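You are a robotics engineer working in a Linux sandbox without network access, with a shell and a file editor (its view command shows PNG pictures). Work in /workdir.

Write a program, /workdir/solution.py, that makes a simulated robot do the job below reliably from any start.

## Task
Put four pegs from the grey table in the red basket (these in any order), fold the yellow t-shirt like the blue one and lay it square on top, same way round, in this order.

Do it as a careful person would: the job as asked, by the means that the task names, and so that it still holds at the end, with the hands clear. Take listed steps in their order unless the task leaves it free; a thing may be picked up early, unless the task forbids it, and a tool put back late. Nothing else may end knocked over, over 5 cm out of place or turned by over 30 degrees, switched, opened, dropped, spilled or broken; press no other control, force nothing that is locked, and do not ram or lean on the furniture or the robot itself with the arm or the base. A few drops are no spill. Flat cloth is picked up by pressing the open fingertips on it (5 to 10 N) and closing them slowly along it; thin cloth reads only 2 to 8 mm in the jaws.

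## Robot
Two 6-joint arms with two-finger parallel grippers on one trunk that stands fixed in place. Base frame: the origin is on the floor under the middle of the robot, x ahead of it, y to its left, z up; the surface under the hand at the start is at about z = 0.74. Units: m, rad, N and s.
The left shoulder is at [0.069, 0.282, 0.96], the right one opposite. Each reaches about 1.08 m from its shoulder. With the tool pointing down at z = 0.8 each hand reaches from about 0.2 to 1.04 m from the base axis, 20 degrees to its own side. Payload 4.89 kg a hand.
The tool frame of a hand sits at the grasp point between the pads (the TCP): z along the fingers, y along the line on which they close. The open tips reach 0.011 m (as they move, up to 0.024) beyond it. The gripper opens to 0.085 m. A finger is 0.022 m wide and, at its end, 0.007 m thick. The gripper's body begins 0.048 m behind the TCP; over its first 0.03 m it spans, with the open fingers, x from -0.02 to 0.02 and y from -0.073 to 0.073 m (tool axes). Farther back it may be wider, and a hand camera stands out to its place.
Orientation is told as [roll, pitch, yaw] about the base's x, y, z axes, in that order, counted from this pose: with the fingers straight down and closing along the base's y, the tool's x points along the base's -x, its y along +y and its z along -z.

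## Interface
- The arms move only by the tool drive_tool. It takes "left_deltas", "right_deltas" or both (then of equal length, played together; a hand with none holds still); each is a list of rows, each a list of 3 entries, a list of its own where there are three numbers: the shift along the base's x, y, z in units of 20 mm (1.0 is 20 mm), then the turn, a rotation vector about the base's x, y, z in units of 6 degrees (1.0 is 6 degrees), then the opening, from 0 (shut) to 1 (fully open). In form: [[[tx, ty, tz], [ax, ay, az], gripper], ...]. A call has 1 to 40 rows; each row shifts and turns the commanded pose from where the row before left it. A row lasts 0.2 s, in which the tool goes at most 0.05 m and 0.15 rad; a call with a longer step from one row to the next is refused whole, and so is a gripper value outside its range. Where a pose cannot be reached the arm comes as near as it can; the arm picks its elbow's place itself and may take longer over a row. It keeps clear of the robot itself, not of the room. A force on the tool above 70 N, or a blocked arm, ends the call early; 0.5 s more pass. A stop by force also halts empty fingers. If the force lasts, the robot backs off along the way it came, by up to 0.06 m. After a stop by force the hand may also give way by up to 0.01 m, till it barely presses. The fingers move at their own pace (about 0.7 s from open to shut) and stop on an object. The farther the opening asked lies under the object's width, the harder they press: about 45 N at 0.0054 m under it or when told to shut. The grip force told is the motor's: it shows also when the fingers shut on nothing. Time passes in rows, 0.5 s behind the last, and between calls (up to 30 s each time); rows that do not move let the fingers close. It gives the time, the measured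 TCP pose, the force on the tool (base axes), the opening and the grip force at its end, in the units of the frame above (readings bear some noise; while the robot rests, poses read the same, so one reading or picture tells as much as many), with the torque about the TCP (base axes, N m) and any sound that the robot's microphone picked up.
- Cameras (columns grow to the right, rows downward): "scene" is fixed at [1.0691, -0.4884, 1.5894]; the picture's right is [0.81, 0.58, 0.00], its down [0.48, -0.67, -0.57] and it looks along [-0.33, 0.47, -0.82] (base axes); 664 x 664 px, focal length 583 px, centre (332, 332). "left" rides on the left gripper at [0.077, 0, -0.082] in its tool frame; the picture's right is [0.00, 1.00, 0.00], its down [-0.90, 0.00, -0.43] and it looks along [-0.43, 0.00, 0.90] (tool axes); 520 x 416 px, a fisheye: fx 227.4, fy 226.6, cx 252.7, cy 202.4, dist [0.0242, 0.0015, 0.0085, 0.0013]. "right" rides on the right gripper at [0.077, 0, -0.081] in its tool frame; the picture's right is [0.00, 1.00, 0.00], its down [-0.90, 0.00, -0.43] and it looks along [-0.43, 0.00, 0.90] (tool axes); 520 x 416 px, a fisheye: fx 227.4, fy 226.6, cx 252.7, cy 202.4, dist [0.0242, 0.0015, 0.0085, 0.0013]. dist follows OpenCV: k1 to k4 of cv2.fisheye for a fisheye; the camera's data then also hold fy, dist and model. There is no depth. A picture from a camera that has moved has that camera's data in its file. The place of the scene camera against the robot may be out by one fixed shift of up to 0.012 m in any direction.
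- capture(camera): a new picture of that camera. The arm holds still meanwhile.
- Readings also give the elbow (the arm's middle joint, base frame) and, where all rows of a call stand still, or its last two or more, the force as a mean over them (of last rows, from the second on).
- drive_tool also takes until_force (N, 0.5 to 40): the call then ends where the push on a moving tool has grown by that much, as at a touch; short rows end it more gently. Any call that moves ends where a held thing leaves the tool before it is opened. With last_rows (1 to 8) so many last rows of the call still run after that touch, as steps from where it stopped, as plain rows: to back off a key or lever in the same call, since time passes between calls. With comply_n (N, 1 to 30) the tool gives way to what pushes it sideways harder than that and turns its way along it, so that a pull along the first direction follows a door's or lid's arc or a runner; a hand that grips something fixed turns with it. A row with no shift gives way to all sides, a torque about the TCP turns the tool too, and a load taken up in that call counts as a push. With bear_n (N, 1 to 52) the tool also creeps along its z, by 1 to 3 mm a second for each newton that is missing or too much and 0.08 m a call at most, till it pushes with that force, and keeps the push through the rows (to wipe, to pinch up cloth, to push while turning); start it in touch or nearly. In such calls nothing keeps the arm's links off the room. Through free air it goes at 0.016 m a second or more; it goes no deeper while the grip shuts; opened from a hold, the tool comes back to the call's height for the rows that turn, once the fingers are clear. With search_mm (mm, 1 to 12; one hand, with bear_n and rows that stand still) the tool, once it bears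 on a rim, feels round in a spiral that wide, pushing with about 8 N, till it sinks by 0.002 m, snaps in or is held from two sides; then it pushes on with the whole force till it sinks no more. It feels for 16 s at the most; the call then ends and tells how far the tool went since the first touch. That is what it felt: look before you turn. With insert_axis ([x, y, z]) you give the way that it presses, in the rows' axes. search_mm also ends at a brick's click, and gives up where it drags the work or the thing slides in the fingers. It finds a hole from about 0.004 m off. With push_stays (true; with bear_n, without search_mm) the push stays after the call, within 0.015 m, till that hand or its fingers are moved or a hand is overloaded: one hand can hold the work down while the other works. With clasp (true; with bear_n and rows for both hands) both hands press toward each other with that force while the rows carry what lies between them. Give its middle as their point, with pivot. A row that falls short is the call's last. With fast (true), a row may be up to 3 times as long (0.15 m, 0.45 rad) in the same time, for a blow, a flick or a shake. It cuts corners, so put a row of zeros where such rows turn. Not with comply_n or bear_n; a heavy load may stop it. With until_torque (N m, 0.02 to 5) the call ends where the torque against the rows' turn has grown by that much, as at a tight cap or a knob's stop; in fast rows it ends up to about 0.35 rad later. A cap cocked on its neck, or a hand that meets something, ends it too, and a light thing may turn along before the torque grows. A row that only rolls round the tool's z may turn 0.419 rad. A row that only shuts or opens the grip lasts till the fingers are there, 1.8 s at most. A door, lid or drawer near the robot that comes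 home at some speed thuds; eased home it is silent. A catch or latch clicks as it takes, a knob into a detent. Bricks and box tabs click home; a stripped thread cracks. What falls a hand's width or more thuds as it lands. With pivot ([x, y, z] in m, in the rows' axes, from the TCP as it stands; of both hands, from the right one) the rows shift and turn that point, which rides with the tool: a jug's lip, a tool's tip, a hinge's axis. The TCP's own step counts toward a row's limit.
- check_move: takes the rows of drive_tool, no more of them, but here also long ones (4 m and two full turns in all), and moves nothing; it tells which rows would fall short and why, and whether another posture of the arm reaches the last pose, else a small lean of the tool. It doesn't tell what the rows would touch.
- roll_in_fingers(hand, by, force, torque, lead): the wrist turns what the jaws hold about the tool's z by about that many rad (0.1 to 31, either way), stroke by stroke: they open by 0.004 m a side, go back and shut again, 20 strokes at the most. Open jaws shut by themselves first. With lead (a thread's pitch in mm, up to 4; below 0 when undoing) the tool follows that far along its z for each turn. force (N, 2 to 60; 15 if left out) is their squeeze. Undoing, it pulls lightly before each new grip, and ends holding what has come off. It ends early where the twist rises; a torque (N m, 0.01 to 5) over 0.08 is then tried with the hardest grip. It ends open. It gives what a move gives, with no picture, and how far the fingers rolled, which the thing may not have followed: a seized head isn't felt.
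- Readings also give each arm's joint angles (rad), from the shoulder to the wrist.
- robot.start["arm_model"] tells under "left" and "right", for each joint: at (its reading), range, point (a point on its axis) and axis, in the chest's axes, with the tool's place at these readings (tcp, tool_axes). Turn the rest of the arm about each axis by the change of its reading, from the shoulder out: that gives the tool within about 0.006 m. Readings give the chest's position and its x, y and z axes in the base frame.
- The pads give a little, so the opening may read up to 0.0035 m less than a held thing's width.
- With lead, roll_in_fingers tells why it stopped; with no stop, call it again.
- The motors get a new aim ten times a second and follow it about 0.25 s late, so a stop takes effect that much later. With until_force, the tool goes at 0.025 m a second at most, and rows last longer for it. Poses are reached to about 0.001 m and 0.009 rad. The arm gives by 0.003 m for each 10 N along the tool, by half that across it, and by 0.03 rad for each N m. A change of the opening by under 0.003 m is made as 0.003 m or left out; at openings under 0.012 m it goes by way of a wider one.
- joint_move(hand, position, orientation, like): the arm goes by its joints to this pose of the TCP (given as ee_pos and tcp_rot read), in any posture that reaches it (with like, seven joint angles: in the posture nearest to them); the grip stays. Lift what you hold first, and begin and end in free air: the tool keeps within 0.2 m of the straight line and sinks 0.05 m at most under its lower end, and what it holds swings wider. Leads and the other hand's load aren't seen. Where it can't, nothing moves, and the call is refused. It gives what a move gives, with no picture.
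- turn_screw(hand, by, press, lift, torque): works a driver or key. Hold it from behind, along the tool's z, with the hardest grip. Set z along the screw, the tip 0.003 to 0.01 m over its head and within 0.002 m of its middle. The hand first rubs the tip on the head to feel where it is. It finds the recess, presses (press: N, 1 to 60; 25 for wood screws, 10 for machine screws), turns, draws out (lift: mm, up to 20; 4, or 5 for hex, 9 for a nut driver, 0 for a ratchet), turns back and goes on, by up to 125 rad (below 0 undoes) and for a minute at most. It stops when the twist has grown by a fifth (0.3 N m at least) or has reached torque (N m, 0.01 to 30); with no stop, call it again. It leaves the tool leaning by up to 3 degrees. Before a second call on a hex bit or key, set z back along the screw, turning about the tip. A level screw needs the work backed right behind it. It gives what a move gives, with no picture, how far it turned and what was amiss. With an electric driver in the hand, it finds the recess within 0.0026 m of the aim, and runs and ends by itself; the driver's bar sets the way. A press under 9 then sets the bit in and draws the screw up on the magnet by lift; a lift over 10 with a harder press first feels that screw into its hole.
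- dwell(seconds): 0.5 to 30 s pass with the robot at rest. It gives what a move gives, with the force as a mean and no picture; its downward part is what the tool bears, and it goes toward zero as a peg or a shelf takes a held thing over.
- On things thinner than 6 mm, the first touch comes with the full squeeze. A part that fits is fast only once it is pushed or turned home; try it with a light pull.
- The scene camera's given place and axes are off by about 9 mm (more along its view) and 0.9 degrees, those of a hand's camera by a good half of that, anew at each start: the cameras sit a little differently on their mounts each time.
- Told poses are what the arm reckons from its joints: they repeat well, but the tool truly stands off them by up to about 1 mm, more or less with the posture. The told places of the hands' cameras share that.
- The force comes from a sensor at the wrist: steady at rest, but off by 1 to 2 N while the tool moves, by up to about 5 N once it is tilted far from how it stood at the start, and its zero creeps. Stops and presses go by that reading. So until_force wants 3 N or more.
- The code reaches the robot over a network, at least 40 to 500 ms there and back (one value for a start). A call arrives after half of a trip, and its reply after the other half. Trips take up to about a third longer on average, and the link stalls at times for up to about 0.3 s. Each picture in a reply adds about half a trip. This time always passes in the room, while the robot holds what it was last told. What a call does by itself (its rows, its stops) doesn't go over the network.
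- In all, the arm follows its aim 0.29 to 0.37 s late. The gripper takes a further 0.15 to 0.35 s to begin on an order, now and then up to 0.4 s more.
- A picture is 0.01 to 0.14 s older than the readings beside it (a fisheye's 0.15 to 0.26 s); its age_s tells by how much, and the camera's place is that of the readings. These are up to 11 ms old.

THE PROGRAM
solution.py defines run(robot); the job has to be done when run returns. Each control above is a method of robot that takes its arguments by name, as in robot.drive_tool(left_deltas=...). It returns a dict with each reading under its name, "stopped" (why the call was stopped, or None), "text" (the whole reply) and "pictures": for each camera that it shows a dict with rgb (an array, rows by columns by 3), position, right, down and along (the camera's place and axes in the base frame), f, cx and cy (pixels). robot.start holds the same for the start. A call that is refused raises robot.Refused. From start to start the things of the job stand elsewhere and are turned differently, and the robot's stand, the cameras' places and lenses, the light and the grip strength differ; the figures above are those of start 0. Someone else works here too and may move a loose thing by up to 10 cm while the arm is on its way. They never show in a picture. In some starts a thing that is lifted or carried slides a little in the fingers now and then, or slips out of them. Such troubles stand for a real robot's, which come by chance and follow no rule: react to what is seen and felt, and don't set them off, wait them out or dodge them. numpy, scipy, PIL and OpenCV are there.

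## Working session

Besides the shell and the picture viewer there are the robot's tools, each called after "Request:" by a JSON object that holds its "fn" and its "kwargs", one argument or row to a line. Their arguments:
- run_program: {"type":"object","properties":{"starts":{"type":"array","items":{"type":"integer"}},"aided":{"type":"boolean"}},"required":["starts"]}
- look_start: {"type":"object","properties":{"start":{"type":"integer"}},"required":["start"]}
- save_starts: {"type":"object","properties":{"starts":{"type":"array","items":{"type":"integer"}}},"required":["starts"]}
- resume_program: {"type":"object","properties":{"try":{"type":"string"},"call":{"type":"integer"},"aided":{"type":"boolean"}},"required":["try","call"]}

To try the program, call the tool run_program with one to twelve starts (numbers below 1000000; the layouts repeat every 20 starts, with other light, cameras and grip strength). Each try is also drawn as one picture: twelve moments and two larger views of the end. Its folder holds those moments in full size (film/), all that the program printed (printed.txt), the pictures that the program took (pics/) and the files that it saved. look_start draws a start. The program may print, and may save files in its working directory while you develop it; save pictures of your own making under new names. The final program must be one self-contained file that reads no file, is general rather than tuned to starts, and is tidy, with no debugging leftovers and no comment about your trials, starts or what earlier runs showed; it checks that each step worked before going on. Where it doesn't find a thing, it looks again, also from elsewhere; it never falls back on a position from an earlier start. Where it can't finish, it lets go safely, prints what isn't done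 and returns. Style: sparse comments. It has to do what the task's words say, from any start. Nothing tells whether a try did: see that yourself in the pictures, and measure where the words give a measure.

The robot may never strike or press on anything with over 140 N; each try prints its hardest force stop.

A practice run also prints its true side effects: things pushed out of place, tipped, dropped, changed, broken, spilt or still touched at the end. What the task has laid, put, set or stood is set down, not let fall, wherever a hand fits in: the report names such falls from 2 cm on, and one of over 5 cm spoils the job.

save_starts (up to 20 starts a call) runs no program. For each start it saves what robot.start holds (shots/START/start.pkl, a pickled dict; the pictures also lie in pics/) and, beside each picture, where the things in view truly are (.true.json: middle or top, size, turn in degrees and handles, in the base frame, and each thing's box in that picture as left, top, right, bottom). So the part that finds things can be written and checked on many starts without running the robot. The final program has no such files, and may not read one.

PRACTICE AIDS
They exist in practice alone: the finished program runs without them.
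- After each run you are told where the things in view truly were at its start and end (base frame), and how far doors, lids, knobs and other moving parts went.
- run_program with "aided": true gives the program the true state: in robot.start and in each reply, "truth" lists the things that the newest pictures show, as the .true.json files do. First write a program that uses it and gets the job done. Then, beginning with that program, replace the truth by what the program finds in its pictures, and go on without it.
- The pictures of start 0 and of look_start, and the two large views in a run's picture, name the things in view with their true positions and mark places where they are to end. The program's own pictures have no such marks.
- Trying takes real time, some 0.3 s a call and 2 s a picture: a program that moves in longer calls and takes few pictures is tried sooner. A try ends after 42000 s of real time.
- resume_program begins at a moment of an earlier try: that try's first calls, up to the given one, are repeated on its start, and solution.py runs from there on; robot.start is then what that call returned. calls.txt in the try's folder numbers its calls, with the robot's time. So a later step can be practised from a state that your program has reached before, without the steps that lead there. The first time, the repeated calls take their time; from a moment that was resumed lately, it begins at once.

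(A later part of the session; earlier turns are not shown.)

View /workdir/pics/m0.png

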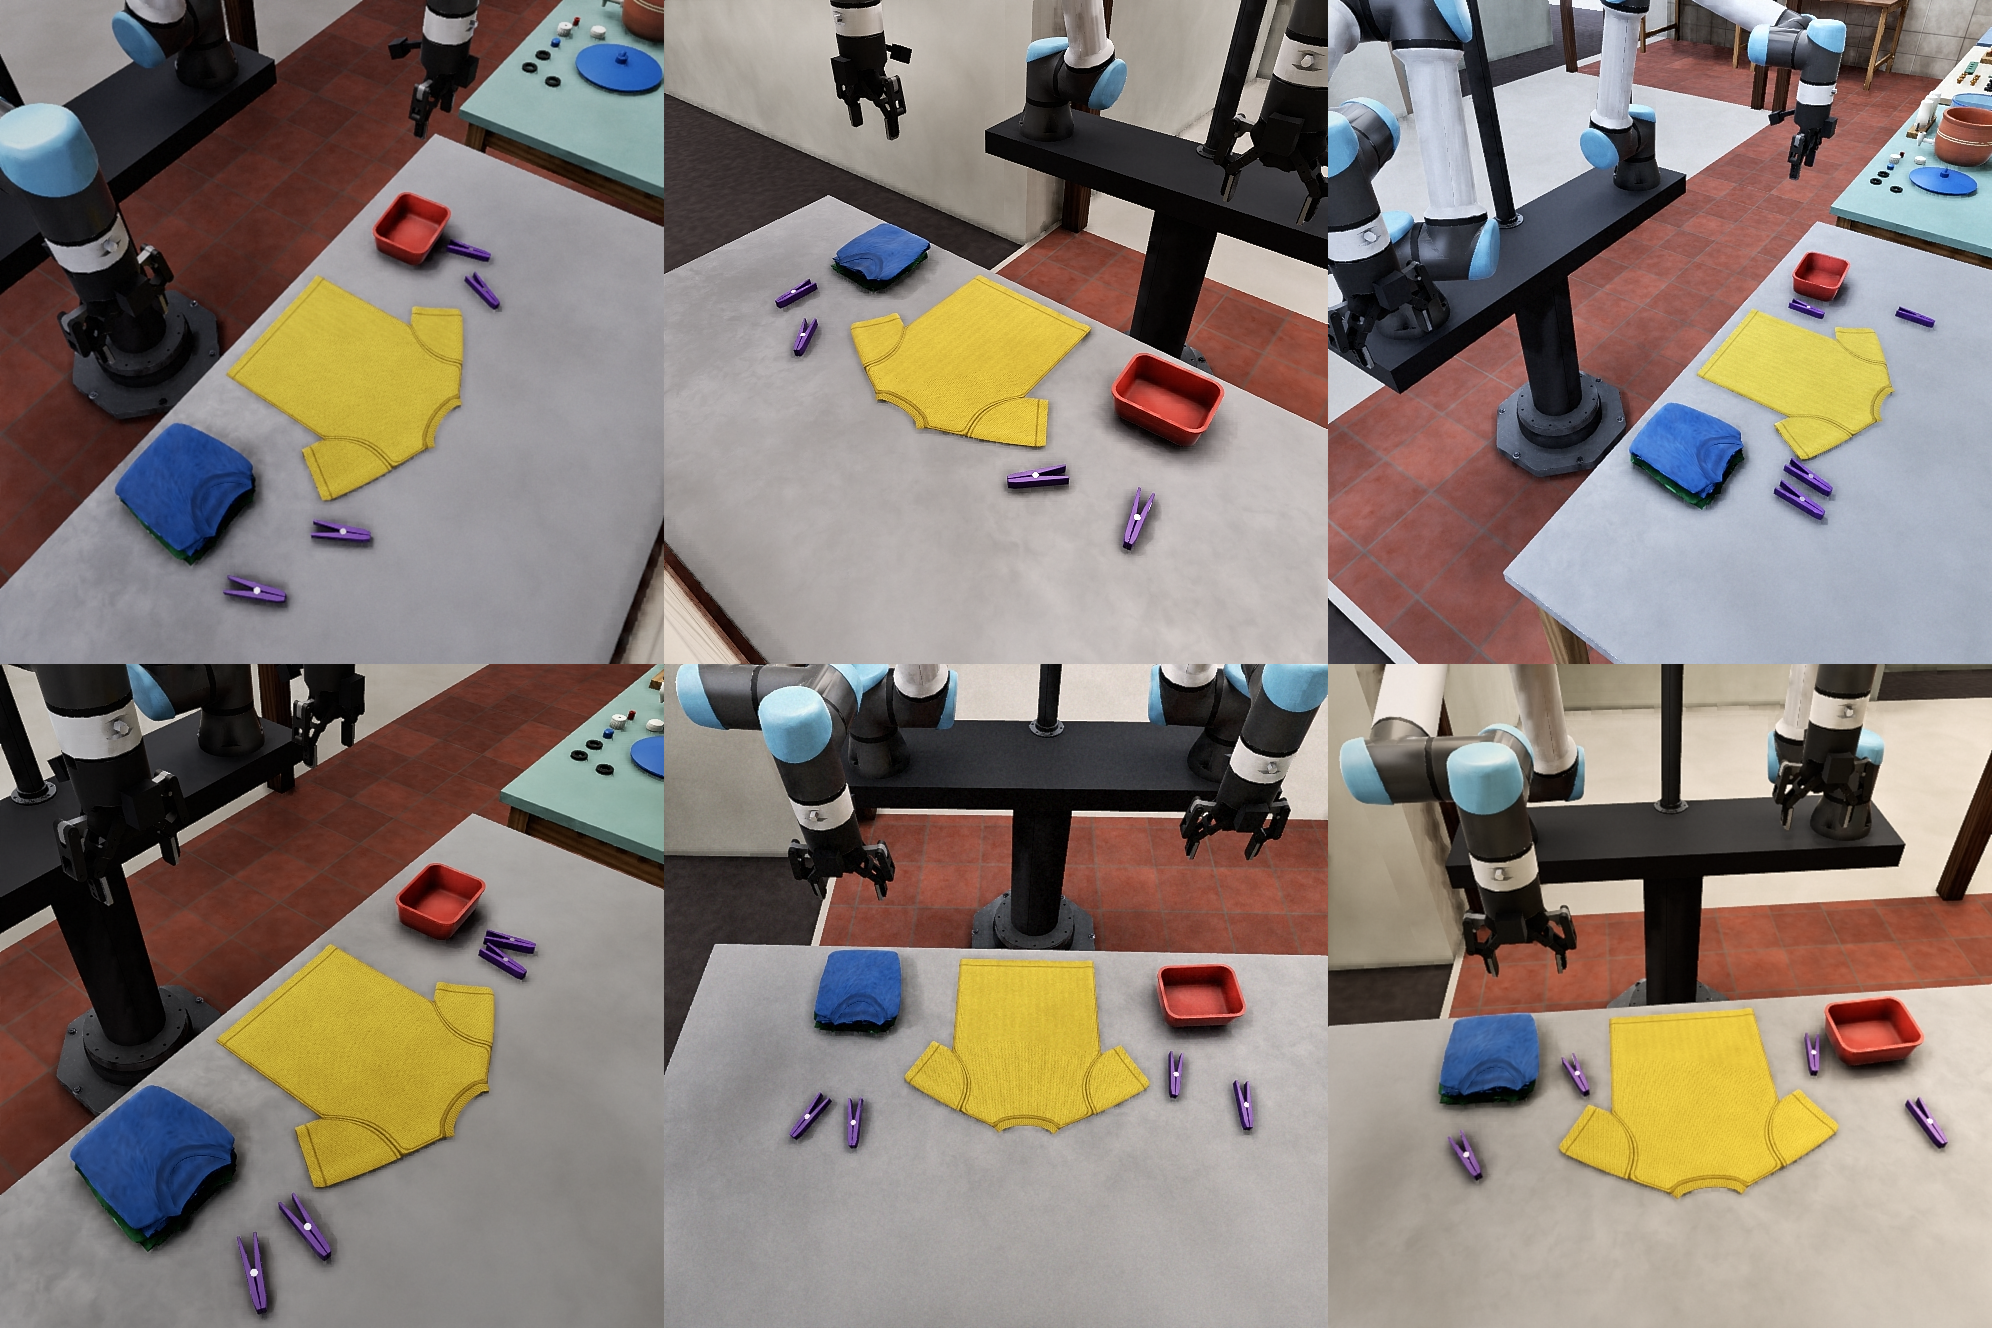

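View /workdir/pics/m6.png

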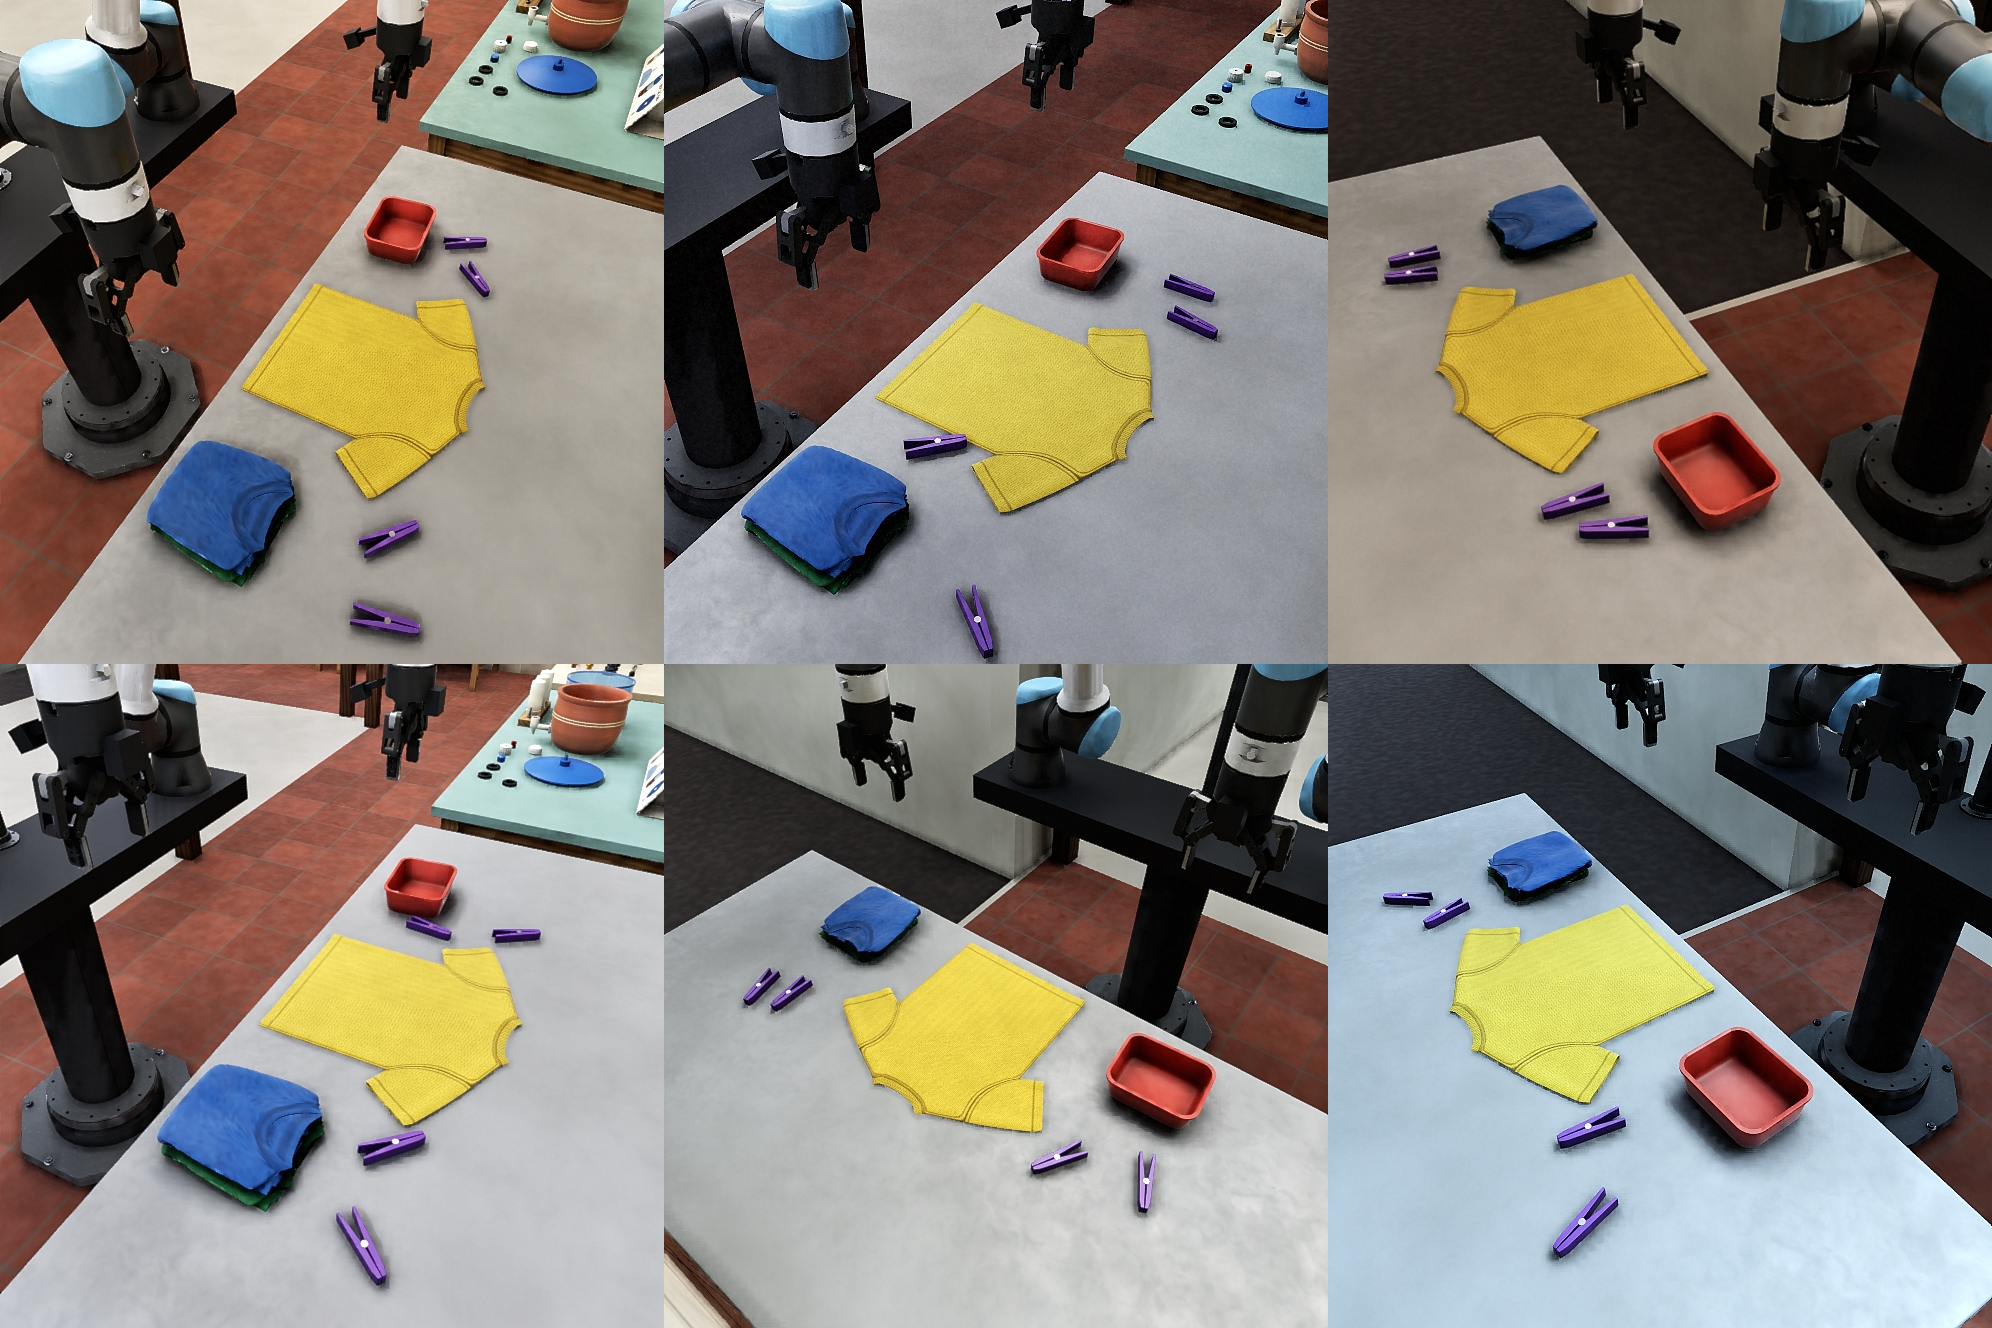

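View /workdir/pics/m12.png

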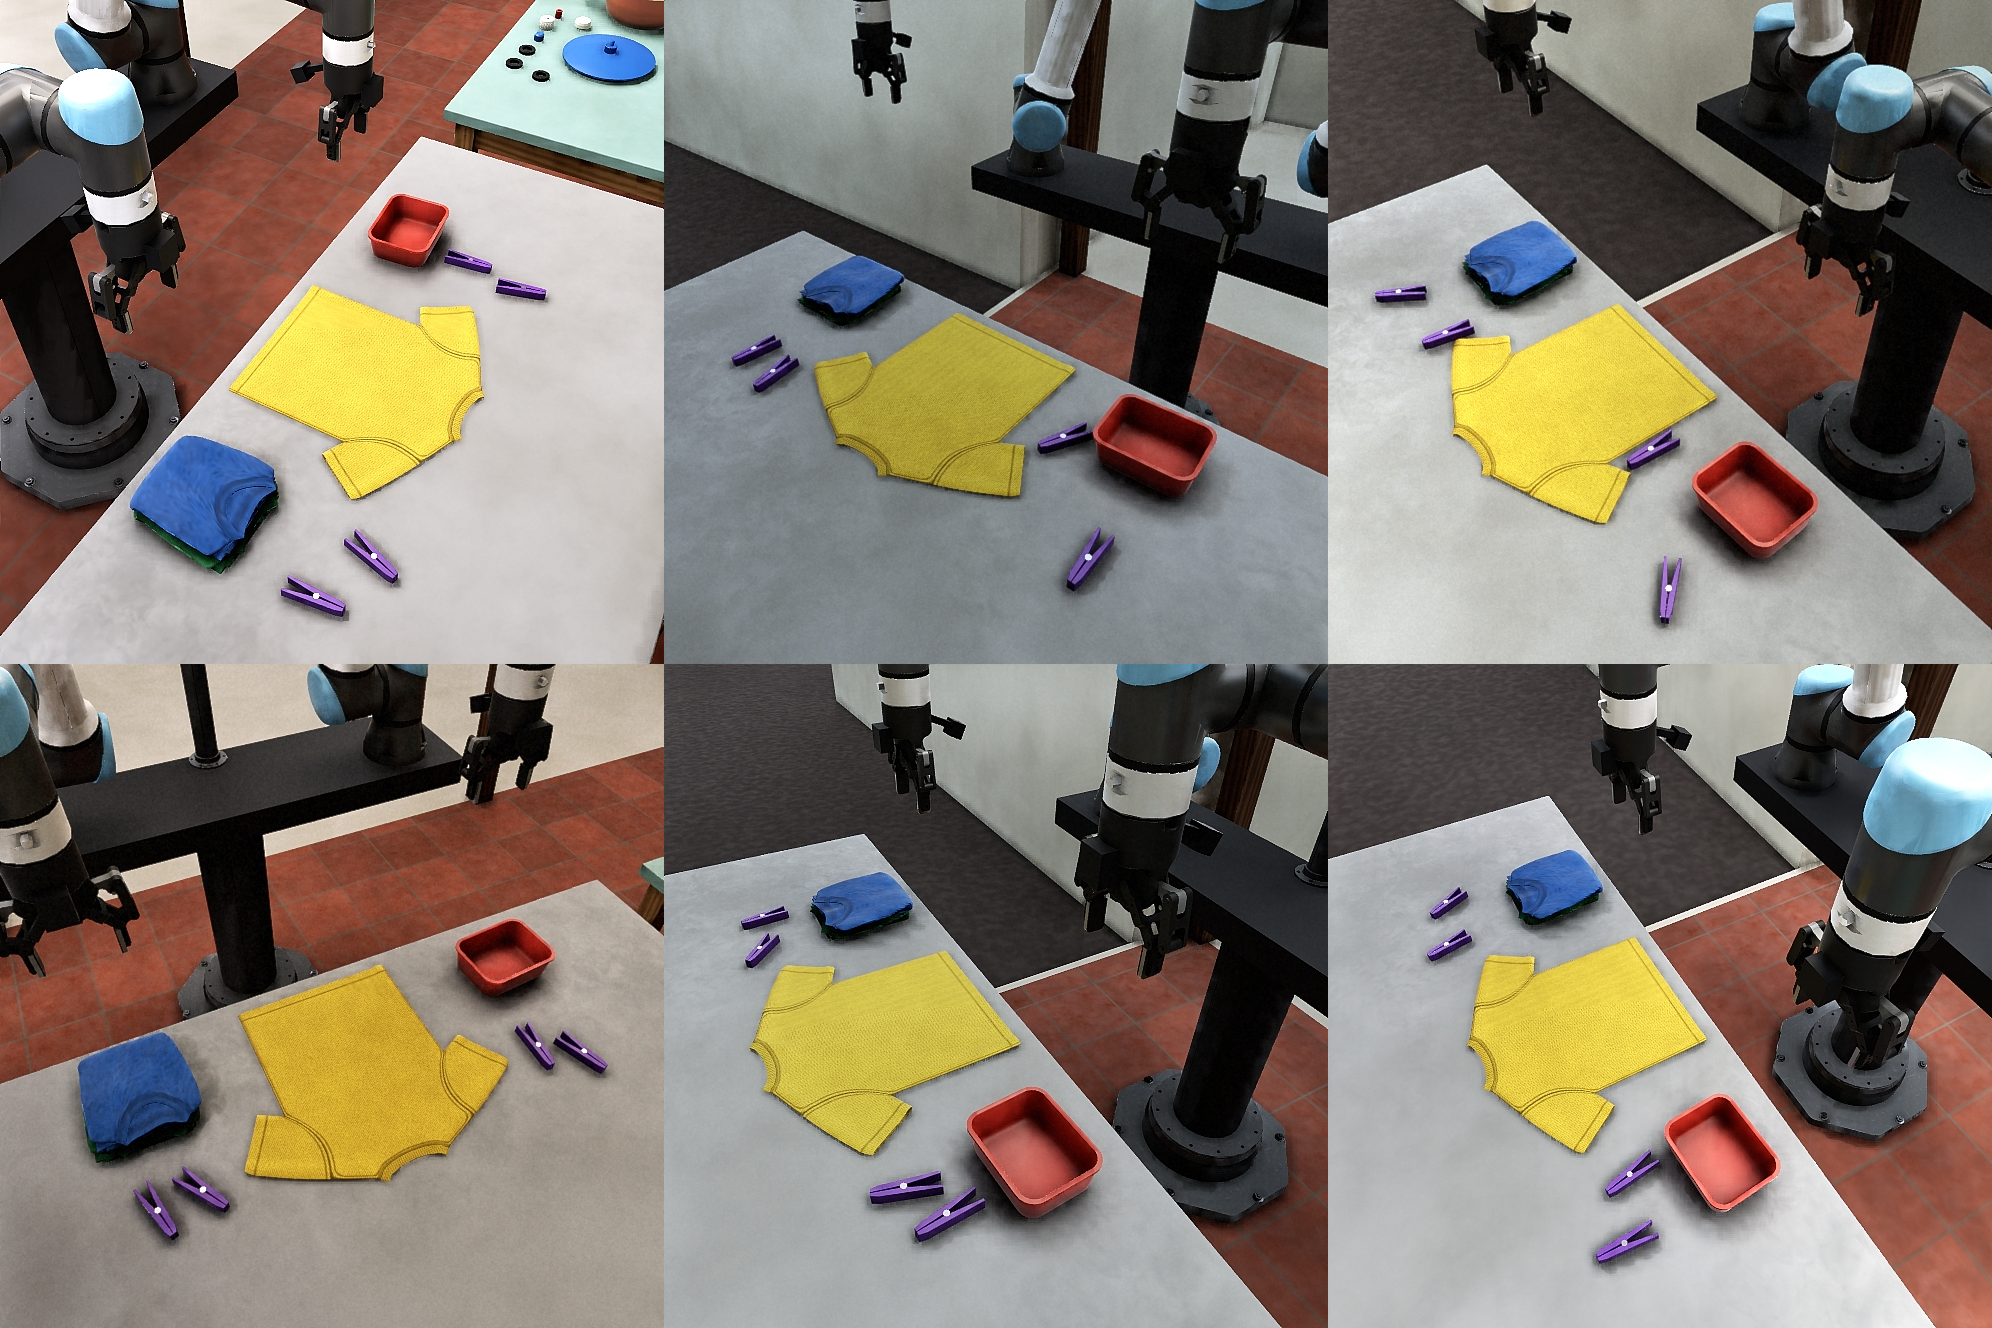

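```bash
cd /workdir; python3 -c "
import json,pickle,numpy as np
for i in range(20):
    t=json.load(open(f'shots/{i}/pics/000_scene.true.json'))['things']
    d=pickle.load(open(f'shots/{i}/start.pkl','rb'))
    print(i,'L',d['left_ee_pos'],d['left_tcp_rot'],'R',d['right_ee_pos'],'cam',d['pictures']['scene']['position'],d['pictures']['scene']['f'],d['pictures']['scene']['rgb'].shape, d['pictures']['left']['f'], d['pictures']['left']['rgb'].shape)
    for o in t:
        n=o['name']
        if n=='peg': print('    peg',o['centre'],o['yaw'],o['size'][0],end=';')
    print()
    for o in t:
        n=o['name']
        if n=='yellow t-shirt': print('    Y',o['centre'],o['own_corners'],o['neck'])
        elif n not in('peg','peg jaw','basket'): print('   ',n,o['centre'],o['size'],o['yaw'])
"
```

```text
0 L [0.7096, 0.3276, 0.981] [0.0, 0.0, 0.0] R [0.6221, -0.2933, 0.9978] cam [ 1.0691 -0.4884  1.5894] 582.6 (664, 664, 3) 227.4 (416, 520, 3)
    peg [0.907, 0.222, 0.748] -26.0 0.084;    peg [0.895, -0.428, 0.748] 24.0 0.084;    peg [0.946, -0.297, 0.748] 27.0 0.084;    peg [0.842, 0.296, 0.748] 11.0 0.084;
    Y [0.814, -0.05, 0.742] [[0.631, -0.185, 0.742], [0.632, 0.084, 0.745], [0.901, 0.159, 0.743], [0.901, -0.259, 0.743]] [0.974, -0.05, 0.742]
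    red basket [0.725, 0.27, 0.765] [0.14, 0.11, 0.05] -86.0
    folded blue t-shirt [0.718, -0.367, 0.77] [0.163, 0.178, 0.02] -89.0
    folded green t-shirt [0.727, -0.375, 0.75] [0.163, 0.178, 0.02] -91.0
1 L [0.6243, 0.2953, 1.0671] [0.0, 0.0, 0.001] R [0.706, -0.3472, 1.0338] cam [1.3148 0.4265 1.4126] 560.4 (664, 664, 3) 227.4 (416, 520, 3)
    peg [0.973, -0.307, 0.748] 37.0 0.084;    peg [0.919, 0.324, 0.748] 12.0 0.084;    peg [0.903, -0.424, 0.748] 0.0 0.084;    peg [0.944, 0.188, 0.748] -43.0 0.084;
    Y [0.814, -0.05, 0.742] [[0.631, -0.185, 0.742], [0.632, 0.084, 0.745], [0.901, 0.159, 0.743], [0.901, -0.259, 0.743]] [0.974, -0.05, 0.742]
    folded blue t-shirt [0.718, -0.367, 0.77] [0.163, 0.178, 0.02] -89.0
    folded green t-shirt [0.727, -0.375, 0.75] [0.163, 0.178, 0.02] -91.0
    red basket [0.725, 0.27, 0.765] [0.14, 0.11, 0.05] -86.0
2 L [0.6213, 0.2956, 1.0172] [-0.002, -0.001, 0.0] R [0.3862, -0.6202, 1.0323] cam [ 1.0021 -0.888   1.5182] 536.2 (664, 664, 3) 227.4 (416, 520, 3)
    peg [0.922, -0.355, 0.748] -7.0 0.084;    peg [0.964, 0.254, 0.748] -3.0 0.084;    peg [0.741, 0.143, 0.748] -3.0 0.084;    peg [0.917, -0.305, 0.748] -10.0 0.084;
    Y [0.814, -0.05, 0.742] [[0.631, -0.185, 0.742], [0.632, 0.084, 0.745], [0.901, 0.159, 0.743], [0.901, -0.259, 0.743]] [0.974, -0.05, 0.742]
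    red basket [0.725, 0.27, 0.765] [0.14, 0.11, 0.05] -86.0
3 L [0.5155, 0.2199, 1.0005] [0.0, 0.0, 0.0] R [0.6025, -0.2191, 1.0527] cam [ 1.1369 -0.5294  1.489 ] 635.7 (664, 664, 3) 227.4 (416, 520, 3)
    peg [0.919, -0.319, 0.748] -14.0 0.084;    peg [0.905, -0.393, 0.748] -35.0 0.084;    peg [0.866, 0.271, 0.748] 19.0 0.084;    peg [0.878, 0.222, 0.748] -8.0 0.084;
    Y [0.814, -0.05, 0.742] [[0.631, -0.185, 0.742], [0.632, 0.084, 0.745], [0.901, 0.159, 0.743], [0.901, -0.259, 0.743]] [0.974, -0.05, 0.742]
    red basket [0.725, 0.27, 0.765] [0.14, 0.11, 0.05] -86.0
    folded blue t-shirt [0.718, -0.367, 0.77] [0.163, 0.178, 0.02] -89.0
    folded green t-shirt [0.727, -0.375, 0.75] [0.163, 0.178, 0.02] -91.0
4 L [0.6166, 0.2469, 1.0277] [0.002, -0.002, 0.0] R [0.6997, -0.333, 1.0104] cam [ 1.2866 -0.0871  1.6266] 551.3 (664, 664, 3) 227.4 (416, 520, 3)
    peg [0.968, -0.423, 0.748] -29.0 0.084;    peg [0.93, 0.316, 0.748] -3.0 0.084;    peg [0.876, 0.206, 0.748] -10.0 0.084;    peg [0.98, -0.346, 0.748] 6.0 0.084;
    Y [0.814, -0.05, 0.742] [[0.631, -0.185, 0.742], [0.632, 0.084, 0.745], [0.901, 0.159, 0.743], [0.901, -0.259, 0.743]] [0.974, -0.05, 0.742]
    folded blue t-shirt [0.718, -0.367, 0.77] [0.163, 0.178, 0.02] -89.0
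    folded green t-shirt [0.727, -0.375, 0.75] [0.163, 0.178, 0.02] -91.0
    red basket [0.725, 0.27, 0.765] [0.14, 0.11, 0.05] -86.0
5 L [0.5345, 0.1677, 1.0727] [0.0, -0.002, -0.002] R [0.7343, -0.2885, 0.9724] cam [ 1.3541 -0.1464  1.5094] 566.1 (664, 664, 3) 227.4 (416, 520, 3)
    peg [0.763, -0.246, 0.748] 23.0 0.084;    peg [0.749, 0.159, 0.748] -12.0 0.084;    peg [0.902, 0.298, 0.748] 10.0 0.084;    peg [0.9, -0.407, 0.748] 32.0 0.084;
    Y [0.814, -0.05, 0.742] [[0.631, -0.185, 0.742], [0.632, 0.084, 0.745], [0.901, 0.159, 0.743], [0.901, -0.259, 0.743]] [0.974, -0.05, 0.742]
    folded blue t-shirt [0.715, -0.382, 0.77] [0.163, 0.178, 0.02] -88.0
    folded green t-shirt [0.724, -0.39, 0.75] [0.163, 0.178, 0.02] -91.0
    red basket [0.725, 0.27, 0.765] [0.14, 0.11, 0.05] -86.0
6 L [0.6639, 0.3354, 0.991] [0.0, 0.0, 0.0] R [0.5879, -0.2704, 1.0135] cam [ 1.0163 -0.6326  1.5387] 592.5 (664, 664, 3) 227.4 (416, 520, 3)
    peg [0.853, 0.311, 0.748] 28.0 0.084;    peg [0.98, -0.413, 0.748] 13.0 0.084;    peg [0.896, 0.221, 0.748] -43.0 0.084;    peg [0.947, -0.31, 0.748] 48.0 0.084;
    Y [0.814, -0.05, 0.742] [[0.631, -0.185, 0.742], [0.632, 0.084, 0.745], [0.901, 0.159, 0.743], [0.901, -0.259, 0.743]] [0.974, -0.05, 0.742]
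    red basket [0.725, 0.27, 0.765] [0.14, 0.11, 0.05] -86.0
    folded blue t-shirt [0.718, -0.367, 0.77] [0.163, 0.178, 0.02] -89.0
    folded green t-shirt [0.727, -0.375, 0.75] [0.163, 0.178, 0.02] -91.0
7 L [0.6654, 0.2479, 1.0562] [0.0, 0.0, 0.0] R [0.6636, -0.2665, 1.0414] cam [ 1.2764 -0.8987  1.6388] 887.9 (664, 664, 3) 227.4 (416, 520, 3)
    peg [0.765, -0.223, 0.748] 44.0 0.084;    peg [0.95, -0.42, 0.748] -39.0 0.084;    peg [0.915, 0.3, 0.748] -2.0 0.084;    peg [0.954, 0.216, 0.748] -11.0 0.084;
    Y [0.814, -0.05, 0.742] [[0.631, -0.185, 0.742], [0.632, 0.084, 0.745], [0.901, 0.159, 0.743], [0.901, -0.259, 0.743]] [0.974, -0.05, 0.742]
    folded blue t-shirt [0.717, -0.388, 0.77] [0.163, 0.178, 0.02] -90.0
    red basket [0.725, 0.27, 0.765] [0.14, 0.11, 0.05] -86.0
    folded green t-shirt [0.726, -0.397, 0.75] [0.163, 0.178, 0.02] -92.0
8 L [0.5939, 0.1954, 1.0359] [0.0, 0.0, 0.0] R [0.638, -0.2079, 1.032] cam [1.1311 0.8954 1.6326] 893.5 (664, 664, 3) 227.4 (416, 520, 3)
    peg [0.897, 0.217, 0.748] -3.0 0.084;    peg [0.96, -0.334, 0.748] -14.0 0.084;    peg [0.944, -0.384, 0.748] -2.0 0.084;    peg [0.867, 0.275, 0.748] -21.0 0.084;
    Y [0.814, -0.05, 0.742] [[0.631, -0.185, 0.742], [0.632, 0.084, 0.745], [0.901, 0.159, 0.743], [0.901, -0.259, 0.743]] [0.974, -0.05, 0.742]
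    red basket [0.725, 0.27, 0.765] [0.14, 0.11, 0.05] -86.0
    folded blue t-shirt [0.718, -0.367, 0.77] [0.163, 0.178, 0.02] -89.0
    folded green t-shirt [0.727, -0.375, 0.75] [0.163, 0.178, 0.02] -91.0
9 L [0.6858, 0.2175, 1.0169] [0.0, 0.0, 0.0] R [0.5323, -0.2964, 1.0669] cam [ 1.0209 -0.76    1.3817] 626.0 (664, 664, 3) 227.4 (416, 520, 3)
    peg [0.907, -0.445, 0.748] -39.0 0.084;    peg [0.897, -0.311, 0.748] 44.0 0.084;    peg [0.93, 0.217, 0.748] 30.0 0.084;    peg [0.778, 0.165, 0.748] -9.0 0.084;
    Y [0.814, -0.05, 0.742] [[0.631, -0.185, 0.742], [0.632, 0.084, 0.745], [0.901, 0.159, 0.743], [0.901, -0.259, 0.743]] [0.974, -0.05, 0.742]
    red basket [0.725, 0.27, 0.765] [0.14, 0.11, 0.05] -86.0
    folded blue t-shirt [0.718, -0.367, 0.77] [0.163, 0.178, 0.02] -89.0
    folded green t-shirt [0.727, -0.375, 0.75] [0.163, 0.178, 0.02] -91.0
10 L [0.5792, 0.2241, 1.0576] [0.0, 0.0, 0.002] R [0.6517, -0.3598, 1.0274] cam [1.2746 0.3813 1.5023] 574.4 (664, 664, 3) 227.4 (416, 520, 3)
    peg [0.916, 0.208, 0.748] -30.0 0.084;    peg [0.966, -0.417, 0.748] 16.0 0.084;    peg [0.877, 0.324, 0.748] 24.0 0.084;    peg [0.942, -0.36, 0.748] 4.0 0.084;
    Y [0.814, -0.05, 0.742] [[0.631, -0.185, 0.742], [0.632, 0.084, 0.745], [0.901, 0.159, 0.743], [0.901, -0.259, 0.743]] [0.974, -0.05, 0.742]
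    folded blue t-shirt [0.718, -0.367, 0.77] [0.163, 0.178, 0.02] -89.0
    folded green t-shirt [0.727, -0.375, 0.75] [0.163, 0.178, 0.02] -91.0
    red basket [0.725, 0.27, 0.765] [0.14, 0.11, 0.05] -86.0
11 L [0.5152, 0.2213, 1.0679] [0.002, 0.0, 0.0] R [0.5356, -0.2902, 0.9958] cam [1.0838 0.6386 1.4103] 628.0 (664, 664, 3) 227.4 (416, 520, 3)
    peg [0.976, 0.305, 0.748] 18.0 0.084;    peg [0.952, -0.415, 0.748] -34.0 0.084;    peg [0.91, 0.201, 0.748] -6.0 0.084;    peg [0.914, -0.333, 0.748] 17.0 0.084;
    Y [0.814, -0.05, 0.742] [[0.631, -0.185, 0.742], [0.632, 0.084, 0.745], [0.901, 0.159, 0.743], [0.901, -0.259, 0.743]] [0.974, -0.05, 0.742]
    folded blue t-shirt [0.714, -0.361, 0.77] [0.163, 0.178, 0.02] -88.0
    folded green t-shirt [0.723, -0.369, 0.75] [0.163, 0.178, 0.02] -91.0
    red basket [0.725, 0.27, 0.765] [0.14, 0.11, 0.05] -86.0
12 L [0.638, 0.1924, 0.9823] [0.0, 0.002, 0.0] R [0.6183, -0.296, 1.0294] cam [ 1.1902 -0.8236  1.7628] 831.6 (664, 664, 3) 227.4 (416, 520, 3)
    peg [0.849, 0.26, 0.748] 4.0 0.084;    peg [0.957, 0.236, 0.748] 11.0 0.084;    peg [0.959, -0.34, 0.748] -17.0 0.084;    peg [0.922, -0.426, 0.748] 4.0 0.084;
    Y [0.814, -0.05, 0.742] [[0.631, -0.185, 0.742], [0.632, 0.084, 0.745], [0.901, 0.159, 0.743], [0.901, -0.259, 0.743]] [0.974, -0.05, 0.742]
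    red basket [0.725, 0.27, 0.765] [0.14, 0.11, 0.05] -86.0
    folded blue t-shirt [0.718, -0.367, 0.77] [0.163, 0.178, 0.02] -89.0
    folded green t-shirt [0.727, -0.375, 0.75] [0.163, 0.178, 0.02] -91.0
13 L [0.667, 0.2387, 1.0513] [0.0, 0.0, 0.0] R [0.3804, -0.6202, 1.0153] cam [1.3208 0.4709 1.3924] 604.0 (664, 664, 3) 227.4 (416, 520, 3)
    peg [0.919, 0.285, 0.748] 2.0 0.084;    peg [0.937, -0.377, 0.748] -4.0 0.084;    peg [0.954, -0.299, 0.748] 10.0 0.084;    peg [0.773, 0.154, 0.748] -26.0 0.084;
    Y [0.814, -0.05, 0.742] [[0.631, -0.185, 0.742], [0.632, 0.084, 0.745], [0.901, 0.159, 0.743], [0.901, -0.259, 0.743]] [0.974, -0.05, 0.742]
    red basket [0.725, 0.27, 0.765] [0.14, 0.11, 0.05] -86.0
14 L [0.528, 0.1885, 0.9853] [0.0, 0.0, 0.0] R [0.6652, -0.3831, 1.0548] cam [1.2338 0.7288 1.721 ] 858.9 (664, 664, 3) 227.4 (416, 520, 3)
    peg [0.899, -0.287, 0.748] -6.0 0.084;    peg [0.916, -0.424, 0.748] -29.0 0.084;    peg [0.891, 0.293, 0.748] 46.0 0.084;    peg [0.773, 0.103, 0.748] 0.0 0.084;
    Y [0.814, -0.05, 0.742] [[0.631, -0.185, 0.742], [0.632, 0.084, 0.745], [0.901, 0.159, 0.743], [0.901, -0.259, 0.743]] [0.974, -0.05, 0.742]
    folded blue t-shirt [0.715, -0.358, 0.77] [0.163, 0.178, 0.02] -90.0
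    folded green t-shirt [0.724, -0.367, 0.75] [0.163, 0.178, 0.02] -92.0
    red basket [0.725, 0.27, 0.765] [0.14, 0.11, 0.05] -86.0
15 L [0.5852, 0.2992, 1.0113] [0.0, 0.0, 0.002] R [0.7053, -0.3632, 1.0351] cam [ 1.2674 -0.3088  1.5308] 606.6 (664, 664, 3) 227.4 (416, 520, 3)
    peg [0.9, -0.393, 0.748] 15.0 0.084;    peg [0.934, 0.27, 0.748] 17.0 0.084;    peg [0.9, -0.332, 0.748] 32.0 0.084;    peg [0.892, 0.214, 0.748] -4.0 0.084;
    Y [0.814, -0.05, 0.742] [[0.631, -0.185, 0.742], [0.632, 0.084, 0.745], [0.901, 0.159, 0.743], [0.901, -0.259, 0.743]] [0.974, -0.05, 0.742]
    folded blue t-shirt [0.717, -0.366, 0.77] [0.163, 0.178, 0.02] -89.0
    folded green t-shirt [0.725, -0.375, 0.75] [0.163, 0.178, 0.02] -92.0
    red basket [0.725, 0.27, 0.765] [0.14, 0.11, 0.05] -86.0
16 L [0.6175, 0.2431, 1.0227] [0.0, 0.0, 0.0] R [0.6182, -0.3179, 0.9732] cam [0.9857 0.6339 1.3931] 621.0 (664, 664, 3) 227.4 (416, 520, 3)
    peg [0.891, -0.431, 0.748] 7.0 0.084;    peg [0.845, 0.283, 0.748] 7.0 0.084;    peg [0.873, 0.229, 0.748] -15.0 0.084;    peg [0.922, -0.329, 0.748] 48.0 0.084;
    Y [0.814, -0.05, 0.742] [[0.631, -0.185, 0.742], [0.632, 0.084, 0.745], [0.901, 0.159, 0.743], [0.901, -0.259, 0.743]] [0.974, -0.05, 0.742]
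    folded blue t-shirt [0.718, -0.367, 0.77] [0.163, 0.178, 0.02] -89.0
    folded green t-shirt [0.727, -0.375, 0.75] [0.163, 0.178, 0.02] -91.0
    red basket [0.725, 0.27, 0.765] [0.14, 0.11, 0.05] -86.0
17 L [0.6309, 0.2886, 1.0506] [-0.002, 0.0, 0.0] R [0.619, -0.2003, 1.0088] cam [0.9471 0.509  1.5462] 571.8 (664, 664, 3) 227.4 (416, 520, 3)
    peg [0.923, -0.439, 0.748] 28.0 0.084;    peg [0.848, 0.225, 0.748] 10.0 0.084;    peg [0.894, 0.304, 0.748] -2.0 0.084;    peg [0.952, -0.327, 0.748] 15.0 0.084;
    Y [0.814, -0.05, 0.742] [[0.631, -0.185, 0.742], [0.632, 0.084, 0.745], [0.901, 0.159, 0.743], [0.901, -0.259, 0.743]] [0.974, -0.05, 0.742]
    folded blue t-shirt [0.718, -0.367, 0.77] [0.163, 0.178, 0.02] -89.0
    red basket [0.725, 0.27, 0.765] [0.14, 0.11, 0.05] -86.0
    folded green t-shirt [0.727, -0.375, 0.75] [0.163, 0.178, 0.02] -91.0
18 L [0.6515, 0.3136, 0.9778] [0.0, 0.002, 0.002] R [0.5706, -0.3022, 0.974] cam [ 1.3356 -0.4013  1.4383] 633.6 (664, 664, 3) 227.4 (416, 520, 3)
    peg [0.876, 0.19, 0.748] -6.0 0.084;    peg [0.878, 0.229, 0.748] -8.0 0.084;    peg [0.889, -0.424, 0.748] -38.0 0.084;    peg [0.953, -0.339, 0.748] 49.0 0.084;
    Y [0.814, -0.05, 0.742] [[0.631, -0.185, 0.742], [0.632, 0.084, 0.745], [0.901, 0.159, 0.743], [0.901, -0.259, 0.743]] [0.974, -0.05, 0.742]
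    red basket [0.725, 0.27, 0.765] [0.14, 0.11, 0.05] -86.0
    folded blue t-shirt [0.718, -0.367, 0.77] [0.163, 0.178, 0.02] -89.0
    folded green t-shirt [0.727, -0.375, 0.75] [0.163, 0.178, 0.02] -91.0
19 L [0.6271, 0.3191, 0.9882] [0.0, 0.0, 0.0] R [0.3814, -0.6178, 1.0424] cam [ 1.2106 -0.5944  1.6438] 506.2 (664, 664, 3) 227.4 (416, 520, 3)
    peg [0.95, -0.357, 0.748] 5.0 0.084;    peg [0.885, 0.328, 0.748] -6.0 0.084;    peg [0.751, 0.139, 0.748] -42.0 0.084;    peg [0.949, -0.302, 0.748] 17.0 0.084;
    Y [0.814, -0.05, 0.742] [[0.631, -0.185, 0.742], [0.632, 0.084, 0.745], [0.901, 0.159, 0.743], [0.901, -0.259, 0.743]] [0.974, -0.05, 0.742]
    red basket [0.725, 0.27, 0.765] [0.14, 0.11, 0.05] -86.0
```

```bash
mkdir -p /workdir/dev; cd /workdir; cat > solution.py <<'E'
import numpy as np, time, os, sys
def run(robot):
    print(os.getcwd(), [m for m in dir(robot) if not m.startswith('_')])
    s=robot.start
    print(s.keys())
    def go(hand,p,cur,**k):
        d=np.array(p)-np.array(cur); n=int(np.ceil(np.linalg.norm(d)/0.04))
        rows=[[list(d/n/0.02),[0,0,0],1.0]]*n
        t=time.time()
        r=robot.drive_tool(**{hand+'_deltas':rows},**k)
        print(time.time()-t, r['text'], list(r.get('pictures',{}).keys()), r.keys())
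        return r
    r=go('right',[0.78,-0.37,0.86],s['right_ee_pos'])
    t=time.time(); c=robot.capture(camera='right'); print(time.time()-t,c['text'],c.keys(),c['pictures'].keys())
    r=go('right',[0.97,-0.05,0.80],r['right_ee_pos'])
    robot.capture(camera='right')
    r=go('right',[0.85,-0.05,0.90],r['right_ee_pos'])
    robot.capture(camera='right')
    r=robot.check_move(left_deltas=[[[0,-25,-10],[0,0,0],1]])
    print(r)
    print(s.get('truth'))
E
```

```text
(no output)
```

Request:
{"fn": "run_program", "kwargs": {
  "starts": [0],
  "aided": true
}}

```text
start 0: the program ran to its end; ended at 8 s after 7 calls; force stops 0; side effects: none; picture: runs/002_start0/film.png
truly, at the start (base frame, m): peg middle [0.907, 0.222, 0.748], turned -26.0 degrees; basket top [0.725, 0.27, 0.744], turned -86.0 degrees; peg middle [0.895, -0.428, 0.748], turned 24.0 degrees; peg middle [0.946, -0.297, 0.748], turned 27.0 degrees; peg middle [0.842, 0.296, 0.748], turned 11.0 degrees; yellow t-shirt middle [0.814, -0.05, 0.742], its own corners (two of the hem, then the upper outer ends) [[0.631, -0.185, 0.742], [0.632, 0.084, 0.745], [0.901, 0.159, 0.743], [0.901, -0.259, 0.743]], the middle of its top edge [0.974, -0.05, 0.742], 100% lying open; red basket middle [0.725, 0.27, 0.765], turned -86.0 degrees; folded blue t-shirt middle [0.718, -0.367, 0.77], turned -89.0 degrees; peg jaw middle [0.843, 0.308, 0.748], turned to -0.0 degrees (shut 0.0, open 17.0); folded green t-shirt middle [0.727, -0.375, 0.75], turned -91.0 degrees; peg jaw middle [0.915, 0.231, 0.748], turned to -0.0 degrees (shut 0.0, open 17.0); peg jaw middle [0.893, -0.416, 0.748], turned to -0.0 degrees (shut 0.0, open 17.0); peg jaw middle [0.943, -0.285, 0.748], turned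 to -0.0 degrees (shut 0.0, open 17.0)
truly, at the end (base frame, m): peg middle [0.907, 0.222, 0.748], turned -26.0 degrees; basket top [0.725, 0.27, 0.744], turned -86.0 degrees; peg middle [0.895, -0.428, 0.748], turned 24.0 degrees; peg middle [0.946, -0.297, 0.748], turned 27.0 degrees; peg middle [0.842, 0.296, 0.748], turned 11.0 degrees; yellow t-shirt middle [0.814, -0.05, 0.742], its own corners (two of the hem, then the upper outer ends) [[0.631, -0.185, 0.742], [0.632, 0.084, 0.745], [0.901, 0.159, 0.743], [0.901, -0.259, 0.743]], the middle of its top edge [0.974, -0.05, 0.742], 100% lying open; red basket middle [0.725, 0.27, 0.765], turned -86.0 degrees; peg jaw middle [0.843, 0.308, 0.748], turned to -0.0 degrees (shut 0.0, open 17.0); peg jaw middle [0.943, -0.285, 0.748], turned to -0.0 degrees (shut 0.0, open 17.0); peg jaw middle [0.915, 0.231, 0.748], turned to -0.0 degrees (shut 0.0, open 17.0); folded blue t-shirt middle [0.718, -0.367, 0.77], turned -89.0 degrees; folded green t-shirt middle [0.727, -0.375, 0.75], turned -91.0 degrees; peg jaw middle [0.893, -0.416, 0.748], turned to -0.0 degrees (shut 0.0, open 17.0)
truly, parts that move: peg jaw turns from 0 (shut) to 17 (open) degrees: -0 at the start, -0 to -0 on the way, -0 at the end; peg jaw turns from 0 (shut) to 17 (open) degrees: -0 at the start, -0 to -0 on the way, -0 at the end; peg jaw turns from 0 (shut) to 17 (open) degrees: -0 at the start, -0 to -0 on the way, -0 at the end; peg jaw turns from 0 (shut) to 17 (open) degrees: -0 at the start, -0 to -0 on the way, -0 at the end
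 [0.163, 0.178, 0.02], 'yaw': -89.0, 'tilt': 0, 'foot_top_z': [0.76, 0.78]}, {'name': 'folded green t-shirt', 'centre': [0.727, -0.375, 0.75], 'size': [0.163, 0.178, 0.02], 'yaw': -91.0, 'tilt': 0, 'foot_top_z': [0.738, 0.762]}, {'name': 'peg jaw', 'centre': [0.893, -0.416, 0.748], 'moves': 'turns', 'axis': [0.0, 0.0, 1.0], 'pivot': [0.895, -0.421, 0.748], 'now': -0.0, 'shut_open': [0.0, 17.0]}], 'pictures': {}}
[{'name': 'peg', 'centre': [0.907, 0.222, 0.748], 'size': [0.084, 0.011, 0.016], 'yaw': -26.0, 'tilt': 0, 'foot_top_z': [0.74, 0.756]}, {'name': 'basket', 'top': [0.725, 0.27, 0.744], 'size': [0.124, 0.094], 'yaw': -86.0}, {'name': 'peg', 'centre': [0.895, -0.428, 0.748], 'size': [0.084, 0.011, 0.016], 'yaw': 24.0, 'tilt': 0, 'foot_top_z': [0.74, 0.756]}, {'name': 'peg', 'centre': [0.946, -0.297, 0.748], 'size': [0.084, 0.011, 0.016], 'yaw': 27.0, 'tilt': 0, 'foot_top_z': [0.74, 0.756]}, {'name': 'peg', 'centre': [0.842, 0.296, 0.748], 'size': [0.084, 0.011, 0.016], 'yaw': 11.0, 'tilt': 0, 'foot_top_z': [0.74, 0.756]}, {'name': 'yellow t-shirt', 'centre': [0.814, -0.05, 0.742], 'corners': [[0.901, 0.159, 0.743], [0.632, 0.084, 0.745], [0.631, -0.185, 0.742], [0.901, -0.259, 0.743]], 'top_z': 0.748, 'own_corners': [[0.631, -0.185, 0.742], [0.632, 0.084, 0.745], [0.901, 0.159, 0.743], [0.901, -0.259, 0.743]], 'lies_open': 1.0, 'neck': [0.974, -0.05, 0.742]}, {'name': 'red basket', 'centre': [0.725, 0.27, 0.765], 'size': [0.14, 0.11, 0.05], 'yaw': -86.0, 'tilt': 0, 'foot_top_z': [0.74, 0.79]}, {'name': 'folded blue t-shirt', 'centre': [0.718, -0.367, 0.77], 'size': [0.163, 0.178, 0.02], 'yaw': -89.0, 'tilt': 0, 'foot_top_z': [0.76, 0.78]}, {'name': 'peg jaw', 'centre': [0.843, 0.308, 0.748], 'moves': 'turns', 'axis': [0.0, 0.0, 1.0], 'pivot': [0.844, 0.302, 0.748],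 'now': -0.0, 'shut_open': [0.0, 17.0]}, {'name': 'folded green t-shirt', 'centre': [0.727, -0.375, 0.75], 'size': [0.163, 0.178, 0.02], 'yaw': -91.0, 'tilt': 0, 'foot_top_z': [0.738, 0.762]}, {'name': 'peg jaw', 'centre': [0.915, 0.231, 0.748], 'moves': 'turns', 'axis': [0.0, 0.0, 1.0], 'pivot': [0.912, 0.226, 0.748], 'now': -0.0, 'shut_open': [0.0, 17.0]}, {'name': 'peg jaw', 'centre': [0.893, -0.416, 0.748], 'moves': 'turns', 'axis': [0.0, 0.0, 1.0], 'pivot': [0.895, -0.421, 0.748], 'now': -0.0, 'shut_open': [0.0, 17.0]}, {'name': 'peg jaw', 'centre': [0.943, -0.285, 0.748], 'moves': 'turns', 'axis': [0.0, 0.0, 1.0], 'pivot': [0.946, -0.29, 0.748], 'now': -0.0, 'shut_open': [0.0, 17.0]}]
```

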